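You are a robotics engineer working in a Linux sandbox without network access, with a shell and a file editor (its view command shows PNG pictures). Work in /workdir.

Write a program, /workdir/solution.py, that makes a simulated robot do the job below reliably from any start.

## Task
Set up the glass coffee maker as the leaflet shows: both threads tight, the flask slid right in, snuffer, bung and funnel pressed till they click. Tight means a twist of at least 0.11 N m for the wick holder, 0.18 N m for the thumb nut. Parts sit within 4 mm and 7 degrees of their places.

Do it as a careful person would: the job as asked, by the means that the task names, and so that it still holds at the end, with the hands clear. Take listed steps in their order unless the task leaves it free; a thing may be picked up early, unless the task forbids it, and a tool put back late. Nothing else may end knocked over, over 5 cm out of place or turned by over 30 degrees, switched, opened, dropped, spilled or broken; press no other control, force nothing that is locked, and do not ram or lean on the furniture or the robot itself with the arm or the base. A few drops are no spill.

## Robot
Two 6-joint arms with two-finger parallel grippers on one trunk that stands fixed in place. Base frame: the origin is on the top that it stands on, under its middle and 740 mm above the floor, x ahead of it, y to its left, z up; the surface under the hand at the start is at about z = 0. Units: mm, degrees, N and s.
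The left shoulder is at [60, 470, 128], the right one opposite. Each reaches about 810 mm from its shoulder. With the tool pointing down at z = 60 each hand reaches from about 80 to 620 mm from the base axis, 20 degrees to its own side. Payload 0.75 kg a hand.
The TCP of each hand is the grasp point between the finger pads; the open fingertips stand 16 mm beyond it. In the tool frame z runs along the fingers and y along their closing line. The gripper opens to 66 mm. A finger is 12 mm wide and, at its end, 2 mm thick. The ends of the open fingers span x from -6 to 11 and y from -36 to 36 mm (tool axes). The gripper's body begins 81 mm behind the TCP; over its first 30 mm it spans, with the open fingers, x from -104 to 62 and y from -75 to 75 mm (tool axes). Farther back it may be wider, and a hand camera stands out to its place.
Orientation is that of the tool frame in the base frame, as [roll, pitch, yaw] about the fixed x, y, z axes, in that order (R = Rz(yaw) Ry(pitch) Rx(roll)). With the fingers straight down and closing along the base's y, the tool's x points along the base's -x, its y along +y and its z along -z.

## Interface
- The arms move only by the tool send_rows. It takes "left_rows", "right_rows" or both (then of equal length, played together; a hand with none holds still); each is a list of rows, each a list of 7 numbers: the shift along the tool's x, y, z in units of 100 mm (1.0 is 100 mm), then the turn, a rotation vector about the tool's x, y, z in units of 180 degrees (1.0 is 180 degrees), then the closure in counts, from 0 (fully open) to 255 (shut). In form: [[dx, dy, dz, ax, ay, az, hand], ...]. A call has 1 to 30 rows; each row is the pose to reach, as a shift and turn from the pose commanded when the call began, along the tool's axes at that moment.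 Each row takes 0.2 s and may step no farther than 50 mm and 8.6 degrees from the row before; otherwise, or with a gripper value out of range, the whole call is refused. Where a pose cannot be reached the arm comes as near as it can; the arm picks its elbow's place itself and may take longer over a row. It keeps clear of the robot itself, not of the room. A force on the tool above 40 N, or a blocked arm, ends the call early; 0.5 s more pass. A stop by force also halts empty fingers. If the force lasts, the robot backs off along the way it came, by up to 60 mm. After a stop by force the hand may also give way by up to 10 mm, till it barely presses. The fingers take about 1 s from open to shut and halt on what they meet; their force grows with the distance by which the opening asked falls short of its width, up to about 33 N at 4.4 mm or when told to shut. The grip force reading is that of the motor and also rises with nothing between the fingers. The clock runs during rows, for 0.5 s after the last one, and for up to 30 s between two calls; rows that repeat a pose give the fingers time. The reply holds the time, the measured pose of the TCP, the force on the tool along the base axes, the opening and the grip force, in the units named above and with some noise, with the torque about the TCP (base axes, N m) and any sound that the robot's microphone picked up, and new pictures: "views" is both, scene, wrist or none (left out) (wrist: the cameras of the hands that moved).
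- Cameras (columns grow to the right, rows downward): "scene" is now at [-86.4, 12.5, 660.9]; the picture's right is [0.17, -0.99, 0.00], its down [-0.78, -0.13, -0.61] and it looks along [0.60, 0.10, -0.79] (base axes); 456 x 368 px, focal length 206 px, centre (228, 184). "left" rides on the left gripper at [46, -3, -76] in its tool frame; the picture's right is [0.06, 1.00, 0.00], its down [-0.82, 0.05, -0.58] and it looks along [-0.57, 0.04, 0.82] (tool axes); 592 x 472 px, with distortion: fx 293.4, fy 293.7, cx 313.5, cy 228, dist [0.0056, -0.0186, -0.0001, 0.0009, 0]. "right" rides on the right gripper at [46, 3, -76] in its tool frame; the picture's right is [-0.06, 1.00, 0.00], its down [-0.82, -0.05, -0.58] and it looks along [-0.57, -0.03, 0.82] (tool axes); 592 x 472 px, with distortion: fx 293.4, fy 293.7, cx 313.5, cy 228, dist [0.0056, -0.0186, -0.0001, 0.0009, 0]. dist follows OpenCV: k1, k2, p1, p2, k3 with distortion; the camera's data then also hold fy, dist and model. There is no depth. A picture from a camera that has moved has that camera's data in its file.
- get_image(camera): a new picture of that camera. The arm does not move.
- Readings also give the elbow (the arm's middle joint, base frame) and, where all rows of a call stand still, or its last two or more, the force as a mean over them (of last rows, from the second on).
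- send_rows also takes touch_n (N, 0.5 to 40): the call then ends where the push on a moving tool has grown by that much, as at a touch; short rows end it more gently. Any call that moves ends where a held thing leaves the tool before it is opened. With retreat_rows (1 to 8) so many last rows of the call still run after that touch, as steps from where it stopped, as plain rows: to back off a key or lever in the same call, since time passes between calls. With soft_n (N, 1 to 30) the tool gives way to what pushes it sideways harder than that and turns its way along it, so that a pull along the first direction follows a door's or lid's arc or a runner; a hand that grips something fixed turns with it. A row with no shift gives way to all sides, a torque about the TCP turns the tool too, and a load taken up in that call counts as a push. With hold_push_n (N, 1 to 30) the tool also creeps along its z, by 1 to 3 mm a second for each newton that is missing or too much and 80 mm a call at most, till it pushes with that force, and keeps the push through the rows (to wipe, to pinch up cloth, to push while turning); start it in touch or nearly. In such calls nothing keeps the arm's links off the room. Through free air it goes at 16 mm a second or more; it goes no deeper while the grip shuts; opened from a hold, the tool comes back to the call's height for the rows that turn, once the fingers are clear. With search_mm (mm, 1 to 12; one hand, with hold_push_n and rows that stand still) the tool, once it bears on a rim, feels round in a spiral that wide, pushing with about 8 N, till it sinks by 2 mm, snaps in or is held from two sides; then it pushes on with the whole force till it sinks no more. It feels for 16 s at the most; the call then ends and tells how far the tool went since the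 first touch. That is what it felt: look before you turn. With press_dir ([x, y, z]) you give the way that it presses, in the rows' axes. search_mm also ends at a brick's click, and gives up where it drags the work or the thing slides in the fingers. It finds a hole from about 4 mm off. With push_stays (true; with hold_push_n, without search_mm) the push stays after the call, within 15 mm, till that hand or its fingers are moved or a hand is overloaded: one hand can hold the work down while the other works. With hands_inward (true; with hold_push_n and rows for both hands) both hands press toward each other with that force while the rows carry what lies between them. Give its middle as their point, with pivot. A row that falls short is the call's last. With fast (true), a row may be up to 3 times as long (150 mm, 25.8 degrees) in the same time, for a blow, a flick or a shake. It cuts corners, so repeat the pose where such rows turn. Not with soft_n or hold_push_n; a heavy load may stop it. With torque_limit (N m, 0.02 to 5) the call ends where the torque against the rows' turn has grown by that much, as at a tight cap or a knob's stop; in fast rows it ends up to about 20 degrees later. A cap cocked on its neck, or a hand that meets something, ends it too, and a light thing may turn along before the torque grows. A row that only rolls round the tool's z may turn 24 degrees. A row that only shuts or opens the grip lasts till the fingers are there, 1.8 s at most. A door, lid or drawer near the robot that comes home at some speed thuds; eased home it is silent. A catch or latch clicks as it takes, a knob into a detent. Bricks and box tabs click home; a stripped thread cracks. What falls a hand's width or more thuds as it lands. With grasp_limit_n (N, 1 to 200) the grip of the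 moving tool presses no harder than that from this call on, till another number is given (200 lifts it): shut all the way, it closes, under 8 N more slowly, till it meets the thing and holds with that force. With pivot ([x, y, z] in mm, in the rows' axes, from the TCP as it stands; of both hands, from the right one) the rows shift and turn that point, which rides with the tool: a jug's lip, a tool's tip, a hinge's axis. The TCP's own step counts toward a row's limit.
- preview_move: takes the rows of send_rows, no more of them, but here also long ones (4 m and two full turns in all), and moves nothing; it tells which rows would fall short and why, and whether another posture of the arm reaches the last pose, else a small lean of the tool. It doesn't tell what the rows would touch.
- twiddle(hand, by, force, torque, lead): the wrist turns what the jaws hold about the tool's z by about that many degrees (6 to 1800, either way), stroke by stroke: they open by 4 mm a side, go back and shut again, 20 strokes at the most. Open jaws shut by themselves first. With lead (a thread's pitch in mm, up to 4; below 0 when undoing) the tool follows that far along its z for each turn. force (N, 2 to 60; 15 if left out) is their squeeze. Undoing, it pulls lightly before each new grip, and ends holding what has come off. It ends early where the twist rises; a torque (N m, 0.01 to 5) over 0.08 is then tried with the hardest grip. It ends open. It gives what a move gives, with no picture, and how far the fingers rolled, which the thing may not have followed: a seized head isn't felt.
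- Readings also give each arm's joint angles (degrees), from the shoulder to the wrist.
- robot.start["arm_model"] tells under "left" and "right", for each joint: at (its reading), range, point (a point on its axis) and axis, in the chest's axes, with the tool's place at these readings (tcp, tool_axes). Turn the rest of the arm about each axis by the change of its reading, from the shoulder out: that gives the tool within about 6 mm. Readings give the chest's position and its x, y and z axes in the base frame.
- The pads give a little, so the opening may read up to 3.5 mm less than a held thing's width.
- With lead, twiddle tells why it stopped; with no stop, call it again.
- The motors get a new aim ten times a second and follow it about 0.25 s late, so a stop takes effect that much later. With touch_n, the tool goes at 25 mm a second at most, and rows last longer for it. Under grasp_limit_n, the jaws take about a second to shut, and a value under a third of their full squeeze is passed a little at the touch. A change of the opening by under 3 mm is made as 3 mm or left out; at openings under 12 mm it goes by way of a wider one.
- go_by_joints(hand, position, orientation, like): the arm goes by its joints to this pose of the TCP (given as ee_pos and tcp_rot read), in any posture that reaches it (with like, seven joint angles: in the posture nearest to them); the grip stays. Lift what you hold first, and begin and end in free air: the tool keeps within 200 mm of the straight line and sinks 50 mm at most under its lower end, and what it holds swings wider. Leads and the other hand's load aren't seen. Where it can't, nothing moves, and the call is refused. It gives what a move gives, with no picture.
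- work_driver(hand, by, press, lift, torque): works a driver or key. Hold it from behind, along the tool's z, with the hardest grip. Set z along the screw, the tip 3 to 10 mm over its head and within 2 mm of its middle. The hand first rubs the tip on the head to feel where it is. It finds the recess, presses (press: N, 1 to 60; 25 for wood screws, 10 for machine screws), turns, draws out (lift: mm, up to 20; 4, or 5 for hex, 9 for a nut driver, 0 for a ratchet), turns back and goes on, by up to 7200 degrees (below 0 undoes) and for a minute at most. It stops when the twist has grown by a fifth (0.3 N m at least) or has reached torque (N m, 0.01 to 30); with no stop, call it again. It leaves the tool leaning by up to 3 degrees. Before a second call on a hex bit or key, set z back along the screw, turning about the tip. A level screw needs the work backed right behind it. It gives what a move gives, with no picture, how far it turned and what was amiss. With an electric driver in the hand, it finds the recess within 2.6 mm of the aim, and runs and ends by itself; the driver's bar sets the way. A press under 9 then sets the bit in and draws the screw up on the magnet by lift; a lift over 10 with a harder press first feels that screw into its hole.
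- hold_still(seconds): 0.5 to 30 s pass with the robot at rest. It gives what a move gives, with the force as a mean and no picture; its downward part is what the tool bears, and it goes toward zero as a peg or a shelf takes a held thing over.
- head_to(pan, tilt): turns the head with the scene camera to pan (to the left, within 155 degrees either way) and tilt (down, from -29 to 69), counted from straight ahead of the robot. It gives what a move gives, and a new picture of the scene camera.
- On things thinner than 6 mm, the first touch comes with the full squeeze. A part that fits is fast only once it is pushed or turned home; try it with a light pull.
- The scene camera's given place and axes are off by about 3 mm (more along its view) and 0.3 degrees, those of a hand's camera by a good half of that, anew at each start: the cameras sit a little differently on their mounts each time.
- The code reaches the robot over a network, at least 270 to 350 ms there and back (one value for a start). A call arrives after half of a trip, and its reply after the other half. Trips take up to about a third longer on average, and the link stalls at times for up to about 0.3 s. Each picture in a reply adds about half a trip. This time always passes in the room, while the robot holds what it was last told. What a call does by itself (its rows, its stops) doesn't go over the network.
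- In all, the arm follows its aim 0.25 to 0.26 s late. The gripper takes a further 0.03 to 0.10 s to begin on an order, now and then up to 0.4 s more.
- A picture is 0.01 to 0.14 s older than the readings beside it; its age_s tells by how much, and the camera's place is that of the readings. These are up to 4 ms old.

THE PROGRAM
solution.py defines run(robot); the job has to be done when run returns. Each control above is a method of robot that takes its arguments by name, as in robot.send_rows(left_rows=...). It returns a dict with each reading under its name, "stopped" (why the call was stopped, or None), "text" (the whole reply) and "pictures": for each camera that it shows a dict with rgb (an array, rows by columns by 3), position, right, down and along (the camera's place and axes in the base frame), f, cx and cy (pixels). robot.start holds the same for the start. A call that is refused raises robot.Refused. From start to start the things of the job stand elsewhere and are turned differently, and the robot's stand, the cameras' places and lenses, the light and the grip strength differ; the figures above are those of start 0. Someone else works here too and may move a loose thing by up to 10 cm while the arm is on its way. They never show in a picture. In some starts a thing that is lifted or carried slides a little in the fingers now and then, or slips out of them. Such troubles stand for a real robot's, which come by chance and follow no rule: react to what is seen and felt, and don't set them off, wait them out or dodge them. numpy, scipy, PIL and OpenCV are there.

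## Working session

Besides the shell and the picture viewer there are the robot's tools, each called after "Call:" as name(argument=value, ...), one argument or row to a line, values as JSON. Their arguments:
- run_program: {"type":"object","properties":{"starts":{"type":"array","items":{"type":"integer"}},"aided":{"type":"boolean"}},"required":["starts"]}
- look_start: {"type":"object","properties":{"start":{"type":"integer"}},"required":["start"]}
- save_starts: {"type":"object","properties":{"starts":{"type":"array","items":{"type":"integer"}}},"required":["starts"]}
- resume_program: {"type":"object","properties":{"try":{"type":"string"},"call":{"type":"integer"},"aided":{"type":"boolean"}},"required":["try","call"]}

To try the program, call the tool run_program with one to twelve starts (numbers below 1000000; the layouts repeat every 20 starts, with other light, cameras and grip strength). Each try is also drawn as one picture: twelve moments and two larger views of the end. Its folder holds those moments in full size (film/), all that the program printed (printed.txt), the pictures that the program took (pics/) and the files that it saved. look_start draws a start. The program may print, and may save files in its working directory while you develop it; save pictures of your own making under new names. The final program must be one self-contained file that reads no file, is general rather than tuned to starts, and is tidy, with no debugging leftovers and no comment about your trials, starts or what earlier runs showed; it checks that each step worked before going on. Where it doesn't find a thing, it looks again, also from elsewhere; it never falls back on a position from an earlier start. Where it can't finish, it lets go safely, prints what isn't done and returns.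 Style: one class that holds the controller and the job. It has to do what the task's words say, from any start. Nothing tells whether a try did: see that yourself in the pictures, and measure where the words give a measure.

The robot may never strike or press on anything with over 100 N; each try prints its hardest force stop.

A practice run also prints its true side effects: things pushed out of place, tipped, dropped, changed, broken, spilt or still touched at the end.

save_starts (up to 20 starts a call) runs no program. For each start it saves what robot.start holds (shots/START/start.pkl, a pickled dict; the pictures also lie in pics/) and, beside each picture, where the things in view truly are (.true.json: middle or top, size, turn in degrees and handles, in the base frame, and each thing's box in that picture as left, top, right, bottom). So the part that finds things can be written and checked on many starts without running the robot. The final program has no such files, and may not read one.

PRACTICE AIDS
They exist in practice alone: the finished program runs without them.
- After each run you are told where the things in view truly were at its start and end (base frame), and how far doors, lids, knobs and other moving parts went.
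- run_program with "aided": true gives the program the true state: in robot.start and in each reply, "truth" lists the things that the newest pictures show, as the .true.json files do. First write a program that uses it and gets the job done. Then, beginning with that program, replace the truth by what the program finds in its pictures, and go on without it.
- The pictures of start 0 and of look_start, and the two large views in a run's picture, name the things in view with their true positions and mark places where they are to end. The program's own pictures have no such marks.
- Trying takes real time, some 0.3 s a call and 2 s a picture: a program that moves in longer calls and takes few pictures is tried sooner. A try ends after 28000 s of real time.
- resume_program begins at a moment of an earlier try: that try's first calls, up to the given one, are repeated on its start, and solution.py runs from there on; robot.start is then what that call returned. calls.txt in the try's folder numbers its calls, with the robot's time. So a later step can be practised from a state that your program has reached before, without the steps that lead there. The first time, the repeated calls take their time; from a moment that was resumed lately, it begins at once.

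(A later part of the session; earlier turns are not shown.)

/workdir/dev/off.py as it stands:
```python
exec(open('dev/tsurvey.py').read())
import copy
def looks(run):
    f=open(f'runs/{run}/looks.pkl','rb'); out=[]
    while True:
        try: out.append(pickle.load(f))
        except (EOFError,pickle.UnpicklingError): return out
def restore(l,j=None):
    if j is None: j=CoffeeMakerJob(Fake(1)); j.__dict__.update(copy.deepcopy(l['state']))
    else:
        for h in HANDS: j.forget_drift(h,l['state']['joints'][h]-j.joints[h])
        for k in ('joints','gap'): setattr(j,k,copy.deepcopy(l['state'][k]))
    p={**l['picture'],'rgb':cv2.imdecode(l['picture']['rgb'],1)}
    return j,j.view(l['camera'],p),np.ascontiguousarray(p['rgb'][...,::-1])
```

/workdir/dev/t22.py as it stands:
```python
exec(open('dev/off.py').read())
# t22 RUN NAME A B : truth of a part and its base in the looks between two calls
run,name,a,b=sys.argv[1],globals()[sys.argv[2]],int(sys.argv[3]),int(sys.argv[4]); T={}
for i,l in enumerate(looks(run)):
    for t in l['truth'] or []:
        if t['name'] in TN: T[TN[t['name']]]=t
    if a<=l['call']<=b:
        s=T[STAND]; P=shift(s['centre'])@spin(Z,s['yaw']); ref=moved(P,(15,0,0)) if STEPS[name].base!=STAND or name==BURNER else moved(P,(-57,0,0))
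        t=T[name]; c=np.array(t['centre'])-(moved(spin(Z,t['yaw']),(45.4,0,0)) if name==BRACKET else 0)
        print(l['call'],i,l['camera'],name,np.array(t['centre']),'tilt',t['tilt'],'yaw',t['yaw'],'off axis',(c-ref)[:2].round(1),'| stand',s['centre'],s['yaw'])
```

Call:
run_program(
  starts=[1,5,6,8,9,11,12,14,16,17,18,19],
  aided=true,
)

```text
start 1: the program ran to its end; ended at 1561 s after 754 calls; force stops 0; side effects: none; picture: runs/049_start1/film.png
truly, at the start (base frame, mm): coffee maker stand middle [221.0, -12.0, 104.0], turned 94.0 degrees; spirit burner middle [297.0, -221.0, 18.0], turned 106.0 degrees; flask bracket middle [101.0, -177.0, 10.0], turned 104.0 degrees; coffee flask middle [233.0, 204.0, 63.0], turned 69.0 degrees; filter rod middle [100.0, 288.0, 75.0], turned 57.0 degrees; funnel lid middle [243.0, 323.0, 17.0], turned 119.0 degrees; wick holder middle [354.0, 8.0, 14.0], turned 67.0 degrees; snuffer cap middle [257.0, -321.0, 9.0], turned 61.0 degrees; thumb nut middle [168.0, -379.0, 12.0], turned 70.0 degrees; rubber bung middle [351.0, 95.0, 12.0], turned 110.0 degrees; glass funnel middle [56.0, 221.0, 127.0], turned 57.0 degrees; funnel holder middle [70.0, 248.0, 65.0], turned 57.0 degrees
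truly, at the end (base frame, mm): coffee maker stand middle [223.0, -14.0, 104.0], turned 91.0 degrees; spirit burner middle [222.0, 2.0, 24.0], turned -126.0 degrees; flask bracket middle [223.0, -25.0, 186.0], turned 90.0 degrees; coffee flask middle [222.0, 1.0, 139.0], turned 139.0 degrees; filter rod middle [222.0, 1.0, 249.0], turned 117.0 degrees; funnel lid middle [222.0, 2.0, 328.0], turned 179.0 degrees; wick holder middle [222.0, 2.0, 46.0], turned 44.0 degrees; thumb nut middle [224.0, -71.0, 207.0], turned -79.0 degrees; rubber bung middle [222.0, 1.0, 201.0], turned 110.0 degrees; glass funnel middle [222.0, 1.0, 209.0], turned 144.0 degrees
burn@11 wick@52 screw@99 snuf@195 [246] bracket: the bracket is not where it was
brac@241 thum@300 screw@346 flas@488 bung@544 funn@593 filt@658 lid@714 end t1561 wall 1336 cpu 156

start 5: the program ran to its end; ended at 1727 s after 809 calls; force stops 0; side effects: none; picture: runs/049_start5/film.png
truly, at the start (base frame, mm): coffee maker stand middle [191.0, 31.0, 104.0], turned 77.0 degrees; spirit burner middle [157.0, -135.0, 18.0], turned 64.0 degrees; flask bracket middle [159.0, -255.0, 10.0], turned 65.0 degrees; coffee flask middle [337.0, 207.0, 63.0], turned 99.0 degrees; filter rod middle [172.0, 324.0, 75.0], turned 56.0 degrees; funnel lid middle [336.0, 353.0, 17.0], turned 65.0 degrees; wick holder middle [325.0, -195.0, 14.0], turned 65.0 degrees; snuffer cap middle [363.0, -261.0, 9.0], turned 90.0 degrees; thumb nut middle [235.0, -413.0, 12.0], turned 70.0 degrees; rubber bung middle [308.0, 14.0, 12.0], turned 84.0 degrees; glass funnel middle [127.0, 258.0, 127.0], turned 56.0 degrees; funnel holder middle [140.0, 285.0, 65.0], turned 56.0 degrees
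truly, at the end (base frame, mm): coffee maker stand middle [182.0, 34.0, 104.0], turned 70.0 degrees; spirit burner middle [187.0, 48.0, 24.0], turned 93.0 degrees; flask bracket middle [178.0, 23.0, 186.0], turned 70.0 degrees; coffee flask middle [187.0, 47.0, 139.0], turned -41.0 degrees; filter rod middle [187.0, 46.0, 249.0], turned 89.0 degrees; funnel lid middle [187.0, 47.0, 328.0], turned 113.0 degrees; wick holder middle [187.0, 48.0, 46.0], turned -127.0 degrees; thumb nut middle [163.0, -20.0, 207.0], turned -49.0 degrees; rubber bung middle [187.0, 47.0, 201.0], turned 50.0 degrees; glass funnel middle [187.0, 47.0, 209.0], turned 127.0 degrees
burn@11 wick@53 screw@104 snuf@185 brac@230 [295] thumb nut: the thumb nut is not where it was
thum@290 screw@334 flas@484 [549] bung: the bung is not where it was
bung@545 funn@596 filt@712 lid@769 end t1727 wall 1454 cpu 208

start 6: the program ran to its end; ended at 1534 s after 744 calls; force stops 0; side effects: none; picture: runs/049_start6/film.png
truly, at the start (base frame, mm): coffee maker stand middle [156.0, -68.0, 104.0], turned 127.0 degrees; spirit burner middle [260.0, -230.0, 18.0], turned 84.0 degrees; flask bracket middle [167.0, -256.0, 10.0], turned 82.0 degrees; coffee flask middle [197.0, 163.0, 63.0], turned 64.0 degrees; filter rod middle [5.0, 223.0, 75.0], turned 109.0 degrees; funnel lid middle [214.0, 284.0, 17.0], turned 59.0 degrees; wick holder middle [300.0, -105.0, 14.0], turned 100.0 degrees; snuffer cap middle [239.0, -339.0, 9.0], turned 102.0 degrees; thumb nut middle [274.0, -389.0, 12.0], turned 60.0 degrees; rubber bung middle [317.0, -17.0, 12.0], turned 81.0 degrees; glass funnel middle [32.0, 148.0, 127.0], turned 109.0 degrees
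truly, at the end (base frame, mm): coffee maker stand middle [158.0, -68.0, 104.0], turned 128.0 degrees; spirit burner middle [148.0, -55.0, 24.0], turned 174.0 degrees; flask bracket middle [165.0, -77.0, 186.0], turned 127.0 degrees; coffee flask middle [149.0, -56.0, 139.0], turned 92.0 degrees; filter rod middle [149.0, -56.0, 249.0], turned -137.0 degrees; funnel lid middle [149.0, -56.0, 328.0], turned -61.0 degrees; thumb nut middle [192.0, -113.0, 207.0], turned 17.0 degrees; rubber bung middle [149.0, -56.0, 201.0], turned 67.0 degrees; glass funnel middle [149.0, -56.0, 209.0], turned -158.0 degrees
burn@13 wick@56 screw@98 snuf@170 brac@217 thum@269 screw@319 flas@457 bung@520 funn@568 filt@649 lid@705 end t1534 wall 1326 cpu 170

start 8: the program ran to its end; ended at 1573 s after 753 calls; force stops 0; side effects: none; picture: runs/049_start8/film.png
truly, at the start (base frame, mm): coffee maker stand middle [161.0, -62.0, 104.0], turned 97.0 degrees; spirit burner middle [297.0, -263.0, 18.0], turned 88.0 degrees; flask bracket middle [83.0, -257.0, 10.0], turned 119.0 degrees; coffee flask middle [177.0, 122.0, 63.0], turned 79.0 degrees; filter rod middle [63.0, 293.0, 75.0], turned 90.0 degrees; funnel lid middle [268.0, 313.0, 17.0], turned 114.0 degrees; wick holder middle [230.0, -251.0, 14.0], turned 93.0 degrees; snuffer cap middle [186.0, -210.0, 9.0], turned 109.0 degrees; thumb nut middle [329.0, -404.0, 12.0], turned 73.0 degrees; rubber bung middle [290.0, 71.0, 12.0], turned 97.0 degrees; glass funnel middle [63.0, 213.0, 127.0], turned 90.0 degrees
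truly, at the end (base frame, mm): coffee maker stand middle [162.0, -62.0, 104.0], turned 96.0 degrees; spirit burner middle [160.0, -47.0, 24.0], turned 125.0 degrees; flask bracket middle [164.0, -73.0, 186.0], turned 95.0 degrees; coffee flask middle [161.0, -47.0, 139.0], turned -118.0 degrees; filter rod middle [161.0, -48.0, 249.0], turned -6.0 degrees; funnel lid middle [162.0, -48.0, 328.0], turned 165.0 degrees; thumb nut middle [168.0, -118.0, 207.0], turned -154.0 degrees; rubber bung middle [161.0, -47.0, 201.0], turned 115.0 degrees; glass funnel middle [161.0, -47.0, 209.0], turned -176.0 degrees
burn@13 wick@53 screw@96 snuf@171 brac@214 thum@265 screw@313 flas@454 bung@513 funn@563 filt@641 lid@701 push_in@741 end t1573 wall 1332 cpu 176

start 9: the program ran to its end; ended at 2005 s after 891 calls; force stops 0; side effects: none; picture: runs/049_start9/film.png
truly, at the start (base frame, mm): coffee maker stand middle [201.0, -10.0, 104.0], turned 83.0 degrees; spirit burner middle [309.0, -216.0, 18.0], turned 76.0 degrees; flask bracket middle [193.0, -228.0, 10.0], turned 71.0 degrees; coffee flask middle [231.0, 193.0, 63.0], turned 110.0 degrees; filter rod middle [34.0, 308.0, 75.0], turned 109.0 degrees; funnel lid middle [360.0, 212.0, 17.0], turned 86.0 degrees; wick holder middle [346.0, -16.0, 14.0], turned 82.0 degrees; snuffer cap middle [369.0, -272.0, 9.0], turned 96.0 degrees; thumb nut middle [175.0, -351.0, 12.0], turned 92.0 degrees; rubber bung middle [341.0, 62.0, 12.0], turned 70.0 degrees; glass funnel middle [60.0, 233.0, 127.0], turned 109.0 degrees; funnel holder middle [46.0, 260.0, 65.0], turned 109.0 degrees
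truly, at the end (base frame, mm): coffee maker stand middle [113.0, 16.0, 104.0], turned 77.0 degrees; spirit burner middle [116.0, 31.0, 24.0], turned 170.0 degrees; flask bracket middle [110.0, 5.0, 186.0], turned 77.0 degrees; coffee flask middle [116.0, 31.0, 139.0], turned 157.0 degrees; filter rod middle [115.0, 32.0, 249.0], turned 38.0 degrees; funnel lid middle [116.0, 31.0, 328.0], turned -37.0 degrees; wick holder middle [116.0, 31.0, 46.0], turned 4.0 degrees; snuffer cap middle [116.0, 31.0, 56.0], turned 92.0 degrees; thumb nut middle [100.0, -39.0, 207.0], turned -37.0 degrees; rubber bung middle [116.0, 31.0, 201.0], turned 1.0 degrees; glass funnel middle [116.0, 31.0, 209.0], turned -142.0 degrees
burn@11 wick@62 screw@112 snuf@191 brac@312 thum@365 screw@410 flas@556 bung@617 funn@665 filt@784 lid@845 end t2005 wall 1726 cpu 267

start 11: the program ran to its end; ended at 1554 s after 724 calls; force stops 0; side effects: none; picture: runs/049_start11/film.png
truly, at the start (base frame, mm): coffee maker stand middle [150.0, -14.0, 104.0], turned 68.0 degrees; spirit burner middle [344.0, -192.0, 18.0], turned 89.0 degrees; flask bracket middle [228.0, -227.0, 10.0], turned 90.0 degrees; coffee flask middle [237.0, 208.0, 63.0], turned 114.0 degrees; filter rod middle [21.0, 271.0, 75.0], turned 122.0 degrees; funnel lid middle [177.0, 331.0, 17.0], turned 96.0 degrees; wick holder middle [347.0, -103.0, 14.0], turned 100.0 degrees; snuffer cap middle [366.0, -291.0, 9.0], turned 75.0 degrees; thumb nut middle [363.0, -340.0, 12.0], turned 57.0 degrees; rubber bung middle [331.0, 33.0, 12.0], turned 104.0 degrees; glass funnel middle [64.0, 203.0, 127.0], turned 122.0 degrees; funnel holder middle [45.0, 227.0, 65.0], turned 122.0 degrees
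truly, at the end (base frame, mm): coffee maker stand middle [150.0, -15.0, 104.0], turned 68.0 degrees; spirit burner middle [155.0, 0.0, 24.0], turned 57.0 degrees; flask bracket middle [145.0, -25.0, 186.0], turned 67.0 degrees; coffee flask middle [155.0, -2.0, 139.0], turned 180.0 degrees; filter rod middle [156.0, -2.0, 249.0], turned 62.0 degrees; funnel lid middle [155.0, -3.0, 328.0], turned -56.0 degrees; thumb nut middle [128.0, -67.0, 207.0], turned 134.0 degrees; rubber bung middle [155.0, -2.0, 201.0], turned 61.0 degrees; glass funnel middle [155.0, -2.0, 209.0], turned -143.0 degrees
burn@11 wick@50 screw@94 snuf@165 brac@210 thum@267 screw@311 flas@453 bung@513 funn@561 filt@628 lid@680 end t1554 wall 1356 cpu 150

start 12: the program ran to its end; ended at 865 s after 360 calls; force stops 0; side effects: none; picture: runs/049_start12/film.png
truly, at the start (base frame, mm): coffee maker stand middle [192.0, -45.0, 104.0], turned 84.0 degrees; spirit burner middle [332.0, -189.0, 18.0], turned 120.0 degrees; flask bracket middle [133.0, -276.0, 10.0], turned 105.0 degrees; coffee flask middle [349.0, 192.0, 63.0], turned 82.0 degrees; filter rod middle [177.0, 205.0, 75.0], turned 53.0 degrees; funnel lid middle [307.0, 334.0, 17.0], turned 59.0 degrees; wick holder middle [228.0, -232.0, 14.0], turned 117.0 degrees; snuffer cap middle [218.0, -187.0, 9.0], turned 90.0 degrees; thumb nut middle [277.0, -396.0, 12.0], turned 102.0 degrees; rubber bung middle [288.0, 92.0, 12.0], turned 60.0 degrees; glass funnel middle [129.0, 141.0, 127.0], turned 53.0 degrees
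truly, at the end (base frame, mm): coffee maker stand middle [192.0, -45.0, 104.0], turned 84.0 degrees; spirit burner middle [193.0, -30.0, 24.0], turned -139.0 degrees; flask bracket middle [190.0, -56.0, 185.0], turned 84.0 degrees; coffee flask middle [349.0, 192.0, 63.0], turned 82.0 degrees; filter rod middle [177.0, 205.0, 75.0], turned 53.0 degrees; funnel lid middle [307.0, 334.0, 17.0], turned 59.0 degrees; wick holder middle [193.0, -30.0, 46.0], turned -63.0 degrees; snuffer cap middle [193.0, -30.0, 56.0], turned 155.0 degrees; thumb nut middle [225.0, -396.0, 12.0], turned 98.0 degrees; rubber bung middle [288.0, 92.0, 12.0], turned 60.0 degrees; glass funnel middle [129.0, 141.0, 127.0], turned 53.0 degrees
burn@11 [57] wick holder: the wick holder is not where it was
wick@53 screw@99 snuf@182 brac@224 [289] thumb nut: the thumb nut slipped out of the fingers
[360] thumb nut: the thumb nut is nowhere to be seen
[360] thumb nut: no clear way for the right arm
[360] thumb nut: no clear way for the right arm
[360] thumb nut: no clear way for the right arm
[360] thumb nut: no clear way for the right arm
[360] thumb nut: no clear way for the right arm
[360] thumb nut: no clear way for the right arm
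gave up on the thumb nut
end t865 wall 957 cpu 310

start 14: the program ran to its end; ended at 747 s after 365 calls; force stops 0; side effects: none; picture: runs/049_start14/film.png
truly, at the start (base frame, mm): coffee maker stand middle [212.0, 1.0, 104.0], turned 69.0 degrees; spirit burner middle [279.0, -258.0, 18.0], turned 83.0 degrees; flask bracket middle [201.0, -305.0, 10.0], turned 92.0 degrees; coffee flask middle [238.0, 160.0, 63.0], turned 97.0 degrees; filter rod middle [17.0, 233.0, 75.0], turned 109.0 degrees; funnel lid middle [270.0, 288.0, 17.0], turned 60.0 degrees; wick holder middle [217.0, -180.0, 14.0], turned 73.0 degrees; snuffer cap middle [286.0, -169.0, 9.0], turned 69.0 degrees; thumb nut middle [303.0, -349.0, 12.0], turned 79.0 degrees; rubber bung middle [356.0, 39.0, 12.0], turned 88.0 degrees; glass funnel middle [43.0, 157.0, 127.0], turned 109.0 degrees
truly, at the end (base frame, mm): coffee maker stand middle [212.0, 1.0, 104.0], turned 69.0 degrees; spirit burner middle [218.0, 15.0, 24.0], turned 89.0 degrees; flask bracket middle [208.0, -9.0, 185.0], turned 69.0 degrees; coffee flask middle [238.0, 160.0, 63.0], turned 97.0 degrees; filter rod middle [17.0, 233.0, 75.0], turned 109.0 degrees; funnel lid middle [270.0, 288.0, 17.0], turned 60.0 degrees; wick holder middle [218.0, 15.0, 46.0], turned 69.0 degrees; thumb nut middle [224.0, -118.0, 12.0], turned 55.0 degrees; rubber bung middle [356.0, 39.0, 12.0], turned 88.0 degrees; glass funnel middle [43.0, 157.0, 127.0], turned 109.0 degrees; funnel holder middle [29.0, 184.0, 65.0], turned 109.0 degrees; leaflet middle [-200.0, -72.0, 133.0], turned 82.0 degrees
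burn@11 wick@52 screw@100 snuf@206 brac@251 [310] thumb nut: the thumb nut is not where it was
[325] thumb nut: the thumb nut does not show between the fingers
[350] thumb nut: the thumb nut is not home
[354] thumb nut: the thumb nut is not where it was
[356] thumb nut: the thumb nut is not where it was
[358] thumb nut: the thumb nut is not where it was
[360] thumb nut: the thumb nut is not where it was
[365] thumb nut: the thumb nut is not where it was
gave up on the thumb nut
end t746 wall 633 cpu 92

start 16: the program ran to its end; ended at 1334 s after 609 calls; force stops 0; side effects: coffee funnel is still touched; picture: runs/049_start16/film.png
truly, at the start (base frame, mm): coffee maker stand middle [205.0, -32.0, 104.0], turned 96.0 degrees; spirit burner middle [303.0, -201.0, 18.0], turned 97.0 degrees; flask bracket middle [194.0, -228.0, 10.0], turned 59.0 degrees; coffee flask middle [234.0, 165.0, 63.0], turned 91.0 degrees; filter rod middle [100.0, 320.0, 75.0], turned 71.0 degrees; funnel lid middle [276.0, 276.0, 17.0], turned 119.0 degrees; wick holder middle [354.0, -16.0, 14.0], turned 115.0 degrees; snuffer cap middle [283.0, -264.0, 9.0], turned 99.0 degrees; thumb nut middle [387.0, -332.0, 12.0], turned 91.0 degrees; rubber bung middle [359.0, 143.0, 12.0], turned 73.0 degrees; glass funnel middle [74.0, 244.0, 127.0], turned 71.0 degrees; funnel holder middle [80.0, 274.0, 65.0], turned 71.0 degrees
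truly, at the end (base frame, mm): coffee maker stand middle [207.0, -33.0, 104.0], turned 94.0 degrees; spirit burner middle [206.0, -18.0, 24.0], turned 169.0 degrees; flask bracket middle [208.0, -44.0, 186.0], turned 93.0 degrees; coffee flask middle [207.0, -18.0, 139.0], turned -96.0 degrees; filter rod middle [102.0, 322.0, 75.0], turned 70.0 degrees; funnel lid middle [276.0, 276.0, 17.0], turned 119.0 degrees; wick holder middle [206.0, -18.0, 46.0], turned 170.0 degrees; thumb nut middle [211.0, -90.0, 207.0], turned 77.0 degrees; rubber bung middle [207.0, -18.0, 201.0], turned 118.0 degrees; glass funnel middle [75.0, 246.0, 252.0], turned 59.0 degrees; funnel holder middle [80.0, 277.0, 65.0], turned 70.0 degrees; leaflet middle [-162.0, 97.0, 133.0], turned 91.0 degrees
burn@11 wick@53 screw@100 snuf@172 brac@220 thum@279 [464] thumb nut: the thumb nut is not screwed down
screw@325 flas@487 bung@550 [609] funnel: no clear way for the left arm
[609] funnel: no clear way for the left arm
[609] funnel: no clear way for the left arm
[609] funnel: no clear way for the left arm
[609] funnel: no clear way for the left arm
[609] funnel: no clear way for the left arm
[609] funnel: no clear way for the left arm
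[609] funnel: no clear way for the left arm
gave up on the funnel
end t1333 wall 1051 cpu 121

start 17: the program ran to its end; ended at 1637 s after 790 calls; force stops 0; side effects: none; picture: runs/049_start17/film.png
truly, at the start (base frame, mm): coffee maker stand middle [205.0, -12.0, 104.0], turned -130.0 degrees; spirit burner middle [-26.0, 125.0, 18.0], turned -89.0 degrees; flask bracket middle [151.0, 172.0, 10.0], turned -62.0 degrees; coffee flask middle [112.0, -210.0, 63.0], turned -106.0 degrees; filter rod middle [278.0, -371.0, 75.0], turned -123.0 degrees; funnel lid middle [9.0, -322.0, 17.0], turned -107.0 degrees; wick holder middle [44.0, 101.0, 14.0], turned -114.0 degrees; snuffer cap middle [15.0, 208.0, 9.0], turned -71.0 degrees; thumb nut middle [110.0, 301.0, 12.0], turned -63.0 degrees; rubber bung middle [49.0, -94.0, 12.0], turned -108.0 degrees; glass funnel middle [321.0, -304.0, 127.0], turned -123.0 degrees; leaflet middle [499.0, 55.0, 133.0], turned -98.0 degrees; funnel holder middle [308.0, -331.0, 65.0], turned -123.0 degrees
truly, at the end (base frame, mm): coffee maker stand middle [206.0, -10.0, 104.0], turned -129.0 degrees; spirit burner middle [197.0, -21.0, 24.0], turned -51.0 degrees; flask bracket middle [213.0, -1.0, 186.0], turned -129.0 degrees; coffee flask middle [197.0, -21.0, 139.0], turned 3.0 degrees; filter rod middle [197.0, -20.0, 249.0], turned -143.0 degrees; funnel lid middle [197.0, -21.0, 328.0], turned 93.0 degrees; thumb nut middle [242.0, 34.0, 207.0], turned -10.0 degrees; rubber bung middle [197.0, -21.0, 201.0], turned 28.0 degrees; glass funnel middle [197.0, -21.0, 209.0], turned -89.0 degrees; leaflet middle [499.0, 55.0, 133.0], turned -98.0 degrees
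burn@11 wick@53 screw@94 snuf@172 brac@220 thum@278 screw@331 flas@479 [546] bung: the bung is not where it was
bung@540 funn@599 filt@674 [750] lid: the right arm was stopped: out of reach
lid@734 no clear way for the right arm
end t1637 wall 1397 cpu 177

start 18: the program ran to its end; ended at 1634 s after 817 calls; force stops 0; side effects: none; picture: runs/049_start18/film.png
truly, at the start (base frame, mm): coffee maker stand middle [166.0, -20.0, 104.0], turned 110.0 degrees; spirit burner middle [371.0, -196.0, 18.0], turned 89.0 degrees; flask bracket middle [194.0, -303.0, 10.0], turned 107.0 degrees; coffee flask middle [345.0, 201.0, 63.0], turned 105.0 degrees; filter rod middle [97.0, 255.0, 75.0], turned 59.0 degrees; funnel lid middle [300.0, 319.0, 17.0], turned 119.0 degrees; wick holder middle [303.0, -113.0, 14.0], turned 99.0 degrees; snuffer cap middle [354.0, -319.0, 9.0], turned 117.0 degrees; thumb nut middle [233.0, -414.0, 12.0], turned 126.0 degrees; rubber bung middle [317.0, 12.0, 12.0], turned 65.0 degrees; glass funnel middle [56.0, 186.0, 127.0], turned 59.0 degrees
truly, at the end (base frame, mm): coffee maker stand middle [166.0, -20.0, 104.0], turned 110.0 degrees; spirit burner middle [161.0, -5.0, 24.0], turned 179.0 degrees; flask bracket middle [170.0, -30.0, 186.0], turned 110.0 degrees; coffee flask middle [161.0, -6.0, 139.0], turned 0.0 degrees; filter rod middle [161.0, -5.0, 249.0], turned 136.0 degrees; funnel lid middle [160.0, -6.0, 328.0], turned -38.0 degrees; wick holder middle [161.0, -5.0, 46.0], turned -12.0 degrees; snuffer cap middle [161.0, -5.0, 56.0], turned 150.0 degrees; thumb nut middle [185.0, -73.0, 207.0], turned -93.0 degrees; rubber bung middle [161.0, -6.0, 201.0], turned 111.0 degrees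; glass funnel middle [161.0, -6.0, 209.0], turned 96.0 degrees
burn@11 wick@52 screw@93 snuf@173 brac@225 [286] thumb nut: the thumb nut is not where it was
[290] thumb nut: the thumb nut is not where it was
[306] thumb nut: the thumb nut does not show between the fingers
thum@281 screw@337 flas@480 bung@539 funn@587 filt@692 lid@751 end t1634 wall 1429 cpu 182

start 19: the program ran to its end; ended at 1494 s after 722 calls; force stops 0; side effects: none; picture: runs/049_start19/film.png
truly, at the start (base frame, mm): coffee maker stand middle [151.0, -50.0, 104.0], turned 72.0 degrees; spirit burner middle [259.0, -195.0, 18.0], turned 115.0 degrees; flask bracket middle [59.0, -242.0, 10.0], turned 59.0 degrees; coffee flask middle [265.0, 195.0, 63.0], turned 66.0 degrees; filter rod middle [35.0, 252.0, 75.0], turned 67.0 degrees; funnel lid middle [182.0, 334.0, 17.0], turned 98.0 degrees; wick holder middle [287.0, -87.0, 14.0], turned 100.0 degrees; snuffer cap middle [162.0, -279.0, 9.0], turned 126.0 degrees; thumb nut middle [164.0, -360.0, 12.0], turned 89.0 degrees; rubber bung middle [276.0, 89.0, 12.0], turned 91.0 degrees; glass funnel middle [3.0, 178.0, 127.0], turned 67.0 degrees
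truly, at the end (base frame, mm): coffee maker stand middle [151.0, -50.0, 104.0], turned 72.0 degrees; spirit burner middle [155.0, -35.0, 24.0], turned 78.0 degrees; flask bracket middle [148.0, -60.0, 186.0], turned 71.0 degrees; coffee flask middle [156.0, -36.0, 139.0], turned 107.0 degrees; filter rod middle [156.0, -37.0, 249.0], turned 9.0 degrees; funnel lid middle [156.0, -37.0, 328.0], turned -52.0 degrees; wick holder middle [155.0, -35.0, 46.0], turned 52.0 degrees; thumb nut middle [133.0, -104.0, 207.0], turned 44.0 degrees; rubber bung middle [156.0, -36.0, 201.0], turned 13.0 degrees; glass funnel middle [156.0, -36.0, 209.0], turned 161.0 degrees
burn@14 wick@56 screw@97 snuf@177 brac@223 thum@276 screw@318 flas@451 bung@510 funn@557 filt@629 lid@682 end t1494 wall 1347 cpu 161
```

```bash
cd /workdir
W=170 ./lg 049_start12 278 300 "stand|burner|flask|funnel|filter|lid|bung|snuffer|wick|bracket"; python3 dev/t22.py 049_start12 NUT 278 300 | cut -c1-90
```

```text
278 LOOK 59 right <module>/install/pick
 thumb nut ok n186 fit0.61 ev31 chi2 d176 mv[-0.3 1.2 0.4 -0.5 -0.1 -0. ] err[ 8.5 -2.1 -0.5] tilt 0.0/0
279 t574 install/pick/glide r n10 p[ 275.2 -397.7 45.5] F[ 1. -0.2 -1.1] T[-0.07 0.03 0.01] g50.9
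280 LOOK 60 right <module>/install/pick
 thumb nut ok n258 fit0.51 ev26 chi0 d131 mv[-0.3 -0.1 -0. -0.3 0.3 -0. ] err[ 8.5 -2.1 -0.5] tilt 0.0/0
281 t576 install/pick/feed/inch r n2 p[ 275.7 -397.9 42.3] F[0.1 1.6 2.3] T[ 0.01 0.07 -0.03] g50.9
282 t577 install/pick/feed/inch r n2 p[ 276.5 -398.2 38.2] F[-0.7 0. 1.3] T[ 0.02 0.03 -0.02] g50.9
283 t578 install/pick/feed/inch r n2 p[ 276.1 -398.6 33.8] F[ 0.9 -0.4 1.5] T[ 0.02 -0.03 -0.07] g50.9
284 t580 install/pick/feed/inch r n2 p[ 277.2 -398.1 29.6] F[ 0. -0.4 0.5] T[-0.06 0.05 -0.04] g50.9
285 t581 install/pick/feed/inch r n2 p[ 276.7 -398.4 24.7] F[ 0.4 -0.4 1. ] T[0.03 0.06 0.03] g50.9
286 t582 install/pick/shut_on/grip r n1 p[ 275.8 -398.6 23.6] F[-0.7 0.4 2. ] T[ 0.02 -0.04 -0.06] g26.2
287 t585 install/pick/glide r n10 p[ 276.3 -397.7 64.5] F[ 0.8 -0.4 -0.6] T[-0.06 0. -0.06] g26.2
288 LOOK 61 right install/pick/check_load
 thumb nut ok n196 fit0.48 ev18 chi1 d108 mv[-0. 0.9 1.5 1.9 -0.2 -0.1] err[ 8.1 -1.9 1.6] tilt 1.8/0
289 t588 install r n30 p[ 284.9 -362. 89.7] F[ 0.9 0.6 -0.1] T[-0.02 0.04 0. ] g0.0 
 ~ stopped in row 6 (right hand): the held thing left the tool; the commanded pose is now the measured one
!!! the thumb nut slipped out of the fingers ['step', 'install', 'go_to_best', 'go_to_best', 'follow', 'drive', 'send', 'send', 'mind_load']
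=== install thumb nut call 289 t588 wall 508 cpu 66
290 t594 pick/seek/park r n24 p[ 446.7 -399.7 402.3] F[-2.6 -0.3 -3. ] T[ 0.02 -0.05 0.02] g0.0
 went right chart[ 10. 400. 280. 0. 0. 20.] cost 1 cpu 0.0
291 LOOK 62 scene install/pick/seek
 thumb nut NO n69 fit0.15 ev-16 chi6 d902 mv[ 29.1 -31. -51.9 -0. -0.2 -0.4] err[68.3 36.3 -0.5] tilt 0.0/180
 lost ['thumb nut'] found []
292 t598 pick/seek/overlook/grip r n1 p[ 446.7 -399.4 402.7] F[ 0.9 -0.7 -0.1] T[ 0.03 0.08 -0.01] g66.1
293 t604 seek/overlook/peer r n26 p[ 285.3 -302.1 184.5] F[-0.1 0.1 0.4] T[-0.05 0.05 0.02] g66.1
 went right chart[ 36. 290. 55. -126. 0. 5.] cost 4 cpu 0.0
294 LOOK 63 right seek/overlook/peer
 thumb nut NO n122 fit0.17 ev-14 chi2 d279 mv[ 2.4 1.2 0.8 -0.2 -0. 0.1] err[68.3 36.3 -0.5] tilt 0.0/180
 lost ['thumb nut'] found []
295 t612 seek/overlook/peer r n30 p[ 321.2 -293.1 188.3] F[-2.1 -1.2 -1.4] T[ 0.04 -0.06 -0.06] g66.1
296 t617 seek/overlook/peer r n20 p[ 339.2 -291.4 190.1] F[-0.1 1. -0.2] T[-0.04 0.02 -0.01] g66.1
 went right chart[ 32. 341. 63. 133. 0. -5.] cost 4 cpu 0.0
297 LOOK 64 right seek/overlook/peer
 thumb nut NO n86 fit0.08 ev-12 chi0 d292 mv[-0.8 -0.3 0.1 -0.2 -0.1 -0. ] err[68.3 36.3 -0.5] tilt 0.0/180
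 thumb nut NO n89 fit0.08 ev-13 chi0 d291 mv[ 0.2 0.8 0.2 0.2 0.2 -0. ] err[68.3 36.3 -0.5] tilt 0.0/180
 thumb nut NO n88 fit0.08 ev-13 chi0 d292 mv[-0. 0.6 0.2 -0. 0.1 -0. ] err[68.3 36.3 -0.5] tilt 0.0/180
 lost ['thumb nut'] found []
298 t623 seek/overlook/peer r n17 p[ 377.2 -427.7 189.7] F[-0.1 -0.3 -0.7] T[0. 0.05 0.02] g66.1
 went right chart[ 7. 329. 63. 98. 0. -5.] cost 3 cpu 0.0
299 LOOK 65 right seek/overlook/peer
 thumb nut NO n87 fit0.07 ev-14 chi1 d309 mv[-0.7 -0.9 -0.8 -0.1 0.2 -0. ] err[68.3 36.3 -0.5] tilt 0.0/180
 lost ['thumb nut'] found []
300 t629 seek/overlook/peer r n18 p[ 212.7 -335.4 184. ] F[1.1 2.3 1. ] T[-0.03 0.04 0.05] g66.1
 went right chart[ 41. 209. 52. 34. 0. -35.] cost 3 cpu 0.0
278 59 right thumb nut [ 277. -396.   12.] tilt 0 yaw 102.0 off axis [  91.  -294.3] | sta
280 60 right thumb nut [ 277. -396.   12.] tilt 0 yaw 102.0 off axis [  91.  -294.3] | sta
288 61 right thumb nut [ 277. -395.   52.] tilt 0 yaw 102.0 off axis [  91.  -293.3] | sta
291 62 scene thumb nut [ 225. -396.   12.] tilt 180 yaw 98.0 off axis [  39.  -294.3] | st
294 63 right thumb nut [ 225. -396.   12.] tilt 180 yaw 98.0 off axis [  39.  -294.3] | st
297 64 right thumb nut [ 225. -396.   12.] tilt 180 yaw 98.0 off axis [  39.  -294.3] | st
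299 65 right thumb nut [ 225. -396.   12.] tilt 180 yaw 98.0 off axis [  39.  -294.3] | st
```

```bash
cd /workdir && W=150 ./lg 049_start14 305 365 "stand|burner|flask|funnel|filter|lid|bung|snuffer|wick|bracket|went" | grep -v -E "inch" | sed -E 's/ F\[.*\] g/ g/'; python3 dev/t22.py 049_start14 NUT 300 365 | cut -c1-70
```

```text
305 t614 install/park l n2 p[386.5 411.8 409.7] g65.7
=== install thumb nut call 305 t614 wall 527 cpu 73
306 t615 install/pick/go_over/grip r n1 p[194.1 -50.9 235.8] g51.1
307 t622 install/pick/go_over r n29 p[ 301.2 -348.1 93.7] g51.1
308 LOOK 63 right <module>/install/pick
 thumb nut ok n183 fit0.50 ev31 chi1 d175 mv[ 0.3 0. -0.1 0.8 -0.9 0.1] err[ 2.5 0.4 -0.3] tilt 0.0/0
309 t626 install/pick/glide r n10 p[ 301.8 -348.2 44.8] g51.1
310 LOOK 64 right <module>/install/pick
 thumb nut NO n259 fit0.45 ev26 chi1 d129 mv[ 0.5 -0. -0.7 0.1 -0.7 0.1] err[ 2.5 0.4 -0.3] tilt 0.0/0
!!! the thumb nut is not where it was ['step', 'install', 'pick']
=== install thumb nut call 310 t626 wall 535 cpu 74
311 t633 install/pick/go_over r n30 p[ 301.3 -347.7 91.3] g51.1
312 t636 install/pick/go_over r n8 p[ 303. -348. 95.1] g51.1
313 LOOK 65 right <module>/install/pick
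 thumb nut ok n183 fit0.56 ev30 chi0 d177 mv[ 0.1 0.3 -0.3 0.6 0.2 -0. ] err[ 2.5 0.4 -0.3] tilt 0.0/0
314 t640 install/pick/glide r n11 p[ 301.2 -349.4 45.9] g51.1
315 LOOK 66 right <module>/install/pick
 thumb nut ok n261 fit0.50 ev27 chi1 d130 mv[-0.6 0.3 -0.4 -0.1 0.8 0.1] err[ 2.7 0.6 -0.3] tilt 0.1/0
322 t649 install/pick/shut_on/grip r n1 p[ 302.2 -349.4 23.7] g26.5
323 t652 install/pick/glide r n10 p[ 302.9 -349.3 63.7] g26.5
324 LOOK 67 right install/pick/check_load
 thumb nut NO n203 fit0.43 ev21 chi1 d108 mv[ 0.8 -0.7 1. -1.8 -3. -0. ] err[ 3.6 -0. -0.2] tilt 0.1/0
325 LOOK 68 right install/pick/check_load
 thumb nut NO n204 fit0.44 ev21 chi1 d108 mv[ 1.1 -0.3 0.9 -0.5 -3.7 -0. ] err[ 3.6 -0. -0.2] tilt 0.1/0
!!! the thumb nut does not show between the fingers ['step', 'install', 'pick', 'check_load']
=== install thumb nut call 325 t652 wall 552 cpu 76
326 t658 install r n20 p[189.7 -56. 256.6] g26.5
327 LOOK 69 right <module>/install/check_load
 thumb nut ok n245 fit0.47 ev19 chi2 d110 mv[ 1. -0.8 -1.5 -12.5 -12.4 0. ] err[ 0.1 2.6 -0.6] tilt 17.5/0
328 t668 line_up/watch/peer l n30 p[224.4 -14.4 228.3] g65.7
329 LOOK 70 left line_up/watch/peer
 thumb nut NO n154 fit0.31 ev-1 chi6 d151 mv[ 0.3 -0.9 2.6 1. -0.8 -0.6] err[ 0.2 1.6 -0.7] tilt 17.4/0
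330 t672 insert/line_up/glide r n10 p[195.4 -60.2 244.9] g26.5
334 LOOK 71 right install/insert/line_up
 thumb nut ok n239 fit0.46 ev17 chi1 d109 mv[ 0.6 -0.6 0.6 -0.4 -0.4 0.2] err[ 0.7 2.2 -0.6] tilt 0.5/17
335 LOOK 72 left install/insert/line_up
 thumb nut NO n138 fit0.30 ev-4 chi5 d150 mv[-0.9 -1.3 0.9 0.2 1.3 0. ] err[0.8 2.1 0.5] tilt 0.6/17
 misfit thumb nut [-0.26 0.18 1.11] lean 0.6 doubt 0.44
344 t690 install/insert/press r n4 p[196.3 -60. 228.2] g26.5
345 LOOK 73 right <module>/install/insert
 thumb nut NO n240 fit0.44 ev18 chi1 d109 mv[ 0.5 0.2 0.2 1.4 -0.4 -0.5] err[ 0.8 2.2 -0. ] tilt 0.8/18
346 LOOK 74 left <module>/install/insert
 thumb nut NO n126 fit0.28 ev-3 chi9 d148 mv[ 2. -0.6 2.7 -0.1 0.6 0.3] err[ 0.8 2.1 -0. ] tilt 0.8/18
 misfit thumb nut [ 0.23 -0.49 0.91] lean 0.7 doubt 1.24
347 t694 install/grip r n1 p[196.3 -60. 228.4] g38.3 
 ~ heard: thud
348 t697 install/glide r n9 p[198. -64.1 263.7] g38.3
349 LOOK 75 right <module>/install
 thumb nut NO n261 fit0.21 ev-9 chi6 d141 mv[ 0.8 -3.1 -2.2 -1.1 -1. 0.1] err[-30.3 66.4 202.1] tilt 0.8/0
350 LOOK 76 left <module>/install
 thumb nut NO n246 fit0.17 ev-9 chi7 d147 mv[ 3. 1.3 -1.4 3.3 2.7 0.2] err[-30.4 66.1 202.1] tilt 0.8/0
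!!! the thumb nut is not home ['step', 'install']
=== install thumb nut call 350 t697 wall 602 cpu 85
351 t706 pick/go_over/park l n27 p[405.8 265.8 408.1] g65.7
352 t707 install/pick/go_over/grip r n1 p[198.1 -64.2 263.9] g51.5
353 t711 install/pick/go_over r n13 p[193.5 -63.8 297. ] g51.5
354 LOOK 77 right <module>/install/pick
 thumb nut NO n182 fit0.23 ev-6 chi10 d178 mv[-1.2 -2. -4.8 -0.8 2.4 0.3] err[-30.2 66.3 202.1] tilt 0.8/0
!!! the thumb nut is not where it was ['step', 'install', 'pick']
=== install thumb nut call 354 t711 wall 611 cpu 87
355 t716 install/pick/go_over r n10 p[193.5 -54.2 296.8] g51.5
356 LOOK 78 right <module>/install/pick
 thumb nut NO n182 fit0.29 ev-0 chi3 d176 mv[ 0. -1.5 -2. 1.8 1. -0. ] err[-30.2 66.3 202.1] tilt 0.8/0
!!! the thumb nut is not where it was ['step', 'install', 'pick']
=== install thumb nut call 356 t716 wall 615 cpu 88
357 t721 install/pick/go_over r n10 p[195.7 -61.1 297.4] g51.5
358 LOOK 79 right <module>/install/pick
 thumb nut NO n184 fit0.22 ev-2 chi8 d171 mv[ 2.9 -2.9 1.1 1. 2.9 0.2] err[-30.3 66.3 202.1] tilt 0.8/0
!!! the thumb nut is not where it was ['step', 'install', 'pick']
=== install thumb nut call 358 t721 wall 620 cpu 90
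359 t729 install/pick/go_over r n23 p[193.4 -56.9 296.7] g51.5
360 LOOK 80 right <module>/install/pick
 thumb nut NO n179 fit0.27 ev-6 chi7 d180 mv[-0.7 0.8 -5.2 -1.9 3.1 0.4] err[-30.2 66.1 202.1] tilt 0.8/0
!!! the thumb nut is not where it was ['step', 'install', 'pick']
=== install thumb nut call 360 t729 wall 625 cpu 92
361 t737 pick/go_over/park r n30 p[ 390.4 -243.1 396.2] g51.5
362 t740 pick/go_over/park r n9 p[ 405.7 -271.7 408.5] g51.5
363 t741 install/pick/go_over/grip l n1 p[403.1 267.6 408.8] g51.7
364 t746 install/pick/go_over l n21 p[190.7 -41.9 293.8] g51.7
365 LOOK 81 left <module>/install/pick
 thumb nut NO n207 fit0.20 ev-18 chi7 d173 mv[ 1.6 -0.6 2.8 4.8 -1.2 -0.2] err[-30.2 66.2 202.1] tilt 0.8/0
!!! the thumb nut is not where it was ['step', 'install', 'pick']
302 61 right thumb nut [ 303. -349.   12.] tilt 0 yaw 79.0 off axis [ 
303 62 left thumb nut [ 303. -349.   12.] tilt 0 yaw 79.0 off axis [ 1
308 63 right thumb nut [ 303. -349.   12.] tilt 0 yaw 79.0 off axis [ 
310 64 right thumb nut [ 303. -349.   12.] tilt 0 yaw 79.0 off axis [ 
313 65 right thumb nut [ 303. -349.   12.] tilt 0 yaw 79.0 off axis [ 
315 66 right thumb nut [ 303. -349.   12.] tilt 0 yaw 79.0 off axis [ 
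324 67 right thumb nut [ 303. -349.   52.] tilt 0 yaw 79.0 off axis [ 
325 68 right thumb nut [ 303. -349.   52.] tilt 0 yaw 79.0 off axis [ 
327 69 right thumb nut [189. -53. 243.] tilt 0 yaw 68.0 off axis [-2.6
329 70 left thumb nut [189. -52. 244.] tilt 0 yaw 68.0 off axis [-2.6 
334 71 right thumb nut [192. -54. 224.] tilt 17 yaw 68.0 off axis [ 0.
335 72 left thumb nut [192. -54. 223.] tilt 17 yaw 68.0 off axis [ 0.4
345 73 right thumb nut [193. -54. 214.] tilt 18 yaw 68.0 off axis [ 1.
346 74 left thumb nut [193. -54. 214.] tilt 18 yaw 68.0 off axis [ 1.4
349 75 right thumb nut [ 224. -118.   12.] tilt 0 yaw 55.0 off axis [ 
350 76 left thumb nut [ 224. -118.   12.] tilt 0 yaw 55.0 off axis [ 3
354 77 right thumb nut [ 224. -118.   12.] tilt 0 yaw 55.0 off axis [ 
356 78 right thumb nut [ 224. -118.   12.] tilt 0 yaw 55.0 off axis [ 
358 79 right thumb nut [ 224. -118.   12.] tilt 0 yaw 55.0 off axis [ 
360 80 right thumb nut [ 224. -118.   12.] tilt 0 yaw 55.0 off axis [ 
365 81 left thumb nut [ 224. -118.   12.] tilt 0 yaw 55.0 off axis [ 3
```

```bash
cd /workdir && cat dev/v.py; python3 dev/v.py NUT 049_14:310,324,327,329 049_12:280,288,294 049_1:305,330
```

```text
"""v.py NAME RUN:look ... : crop round NAME, plain and with the fitted model (green ok / red not)"""
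exec(open('dev/off.py').read())
def nth(run,n,C={}):
    if run not in C: C[run]=looks(run)
    return C[run][n]
def crop(j,v,im,name,size=380,flip=True):
    T=j.within(v.camera,name); px=project(v,carry(T,HULLS[name])); px=np.clip(px,0,[591,471]); c=(px.min(0)+px.max(0))/2; w=int(min(max(np.ptp(px,axis=0).max()*1.25,70),470))
    o=np.clip(c-w/2,0,[im.shape[1]-w,im.shape[0]-w]).astype(int); k=size/w
    a=cv2.resize(im[o[1]:o[1]+w,o[0]:o[0]+w],(size,size),interpolation=cv2.INTER_CUBIC); b=a.copy(); j.last=None; ok=j.sight(v,name); txt=str(ok)
    if j.last:
        f,m=j.last[:2]; P=carry(f.pose,m.points); u=project(v,P); sh=cells_of(v,P)[1]; N=m.normals@f.pose[:3,:3].T; off,con=find_edges(v,u,unit(N[:,:2]),2)
        q=con**2/(con**2+.035**2)/(1+(off/.7)**2); txt+=f' {f.fit:.2f}'
        for p,s,g in zip(u,sh,q): cv2.circle(b,tuple(((p+.5-o)*k).astype(int)),1,(0,int(255*min(1,g*1.5)),int(255*min(1,2-2*g))) if s else (255,0,0),-1)
    if flip and v.camera!=LENS['scene']: a,b=(np.ascontiguousarray(x[::-1,::-1]) for x in (a,b))
    cv2.putText(b,txt,(4,16),0,.5,(255,255,255),1); return [a,b]
if __name__=='__main__':
    ims=[]; name=None
    for s in sys.argv[1:]:
        if ':' not in s: name=eval(s); continue
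        run,ns=s.split(':')
        for n in ns.split(','):
            j,v,im=restore(nth(run.replace('_','_start'),int(n))); ims+=crop(j,v,im,name) if name else [np.ascontiguousarray(im[::-1,::-1] if v.camera!=LENS['scene'] else im)]
    mosaic(ims,4 if name else 3)Traceback (most recent call last):
  File "/workdir/dev/v.py", line 22, in <module>
    j,v,im=restore(nth(run.replace('_','_start'),int(n))); ims+=crop(j,v,im,name) if name else [np.ascontiguousarray(im[::-1,::-1] if v.camera!=LENS['scene'] else im)]
                   ~~~^^^^^^^^^^^^^^^^^^^^^^^^^^^^^^^^^^
  File "/workdir/dev/v.py", line 5, in nth
    return C[run][n]
           ~~~~~~^^^
IndexError: list index out of range
```

View /workdir/pics/a.png

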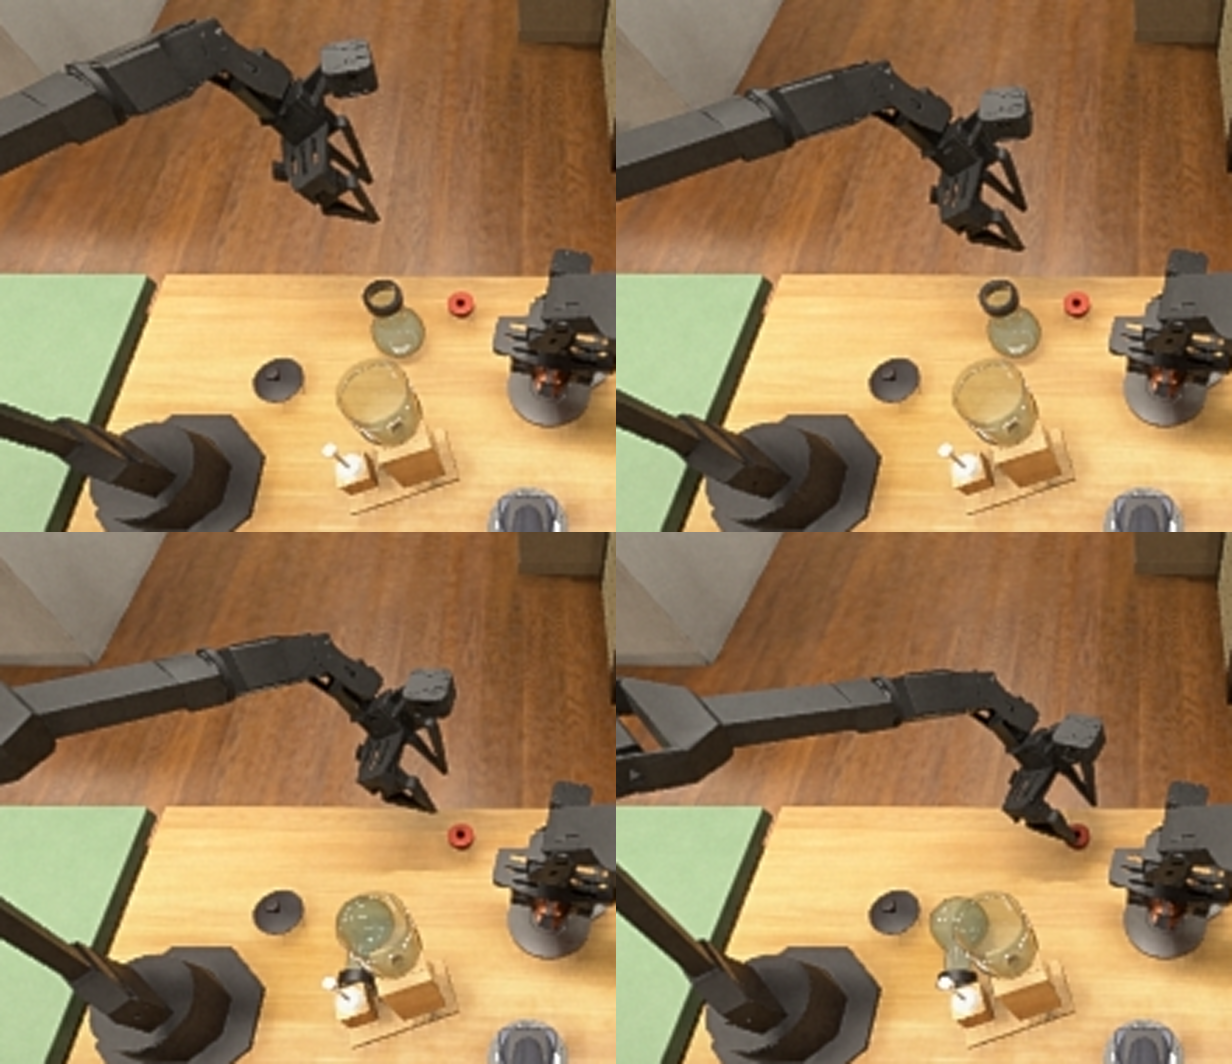

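```bash
cd /workdir && sed -i 's/    return C\[run\]\[n\]/    return [l for l in C[run] if l["call"]>=n][0]/' dev/v.py && python3 dev/v.py NUT 049_14:310,324,327,329 049_12:280,288
```

```text
(no output)
```

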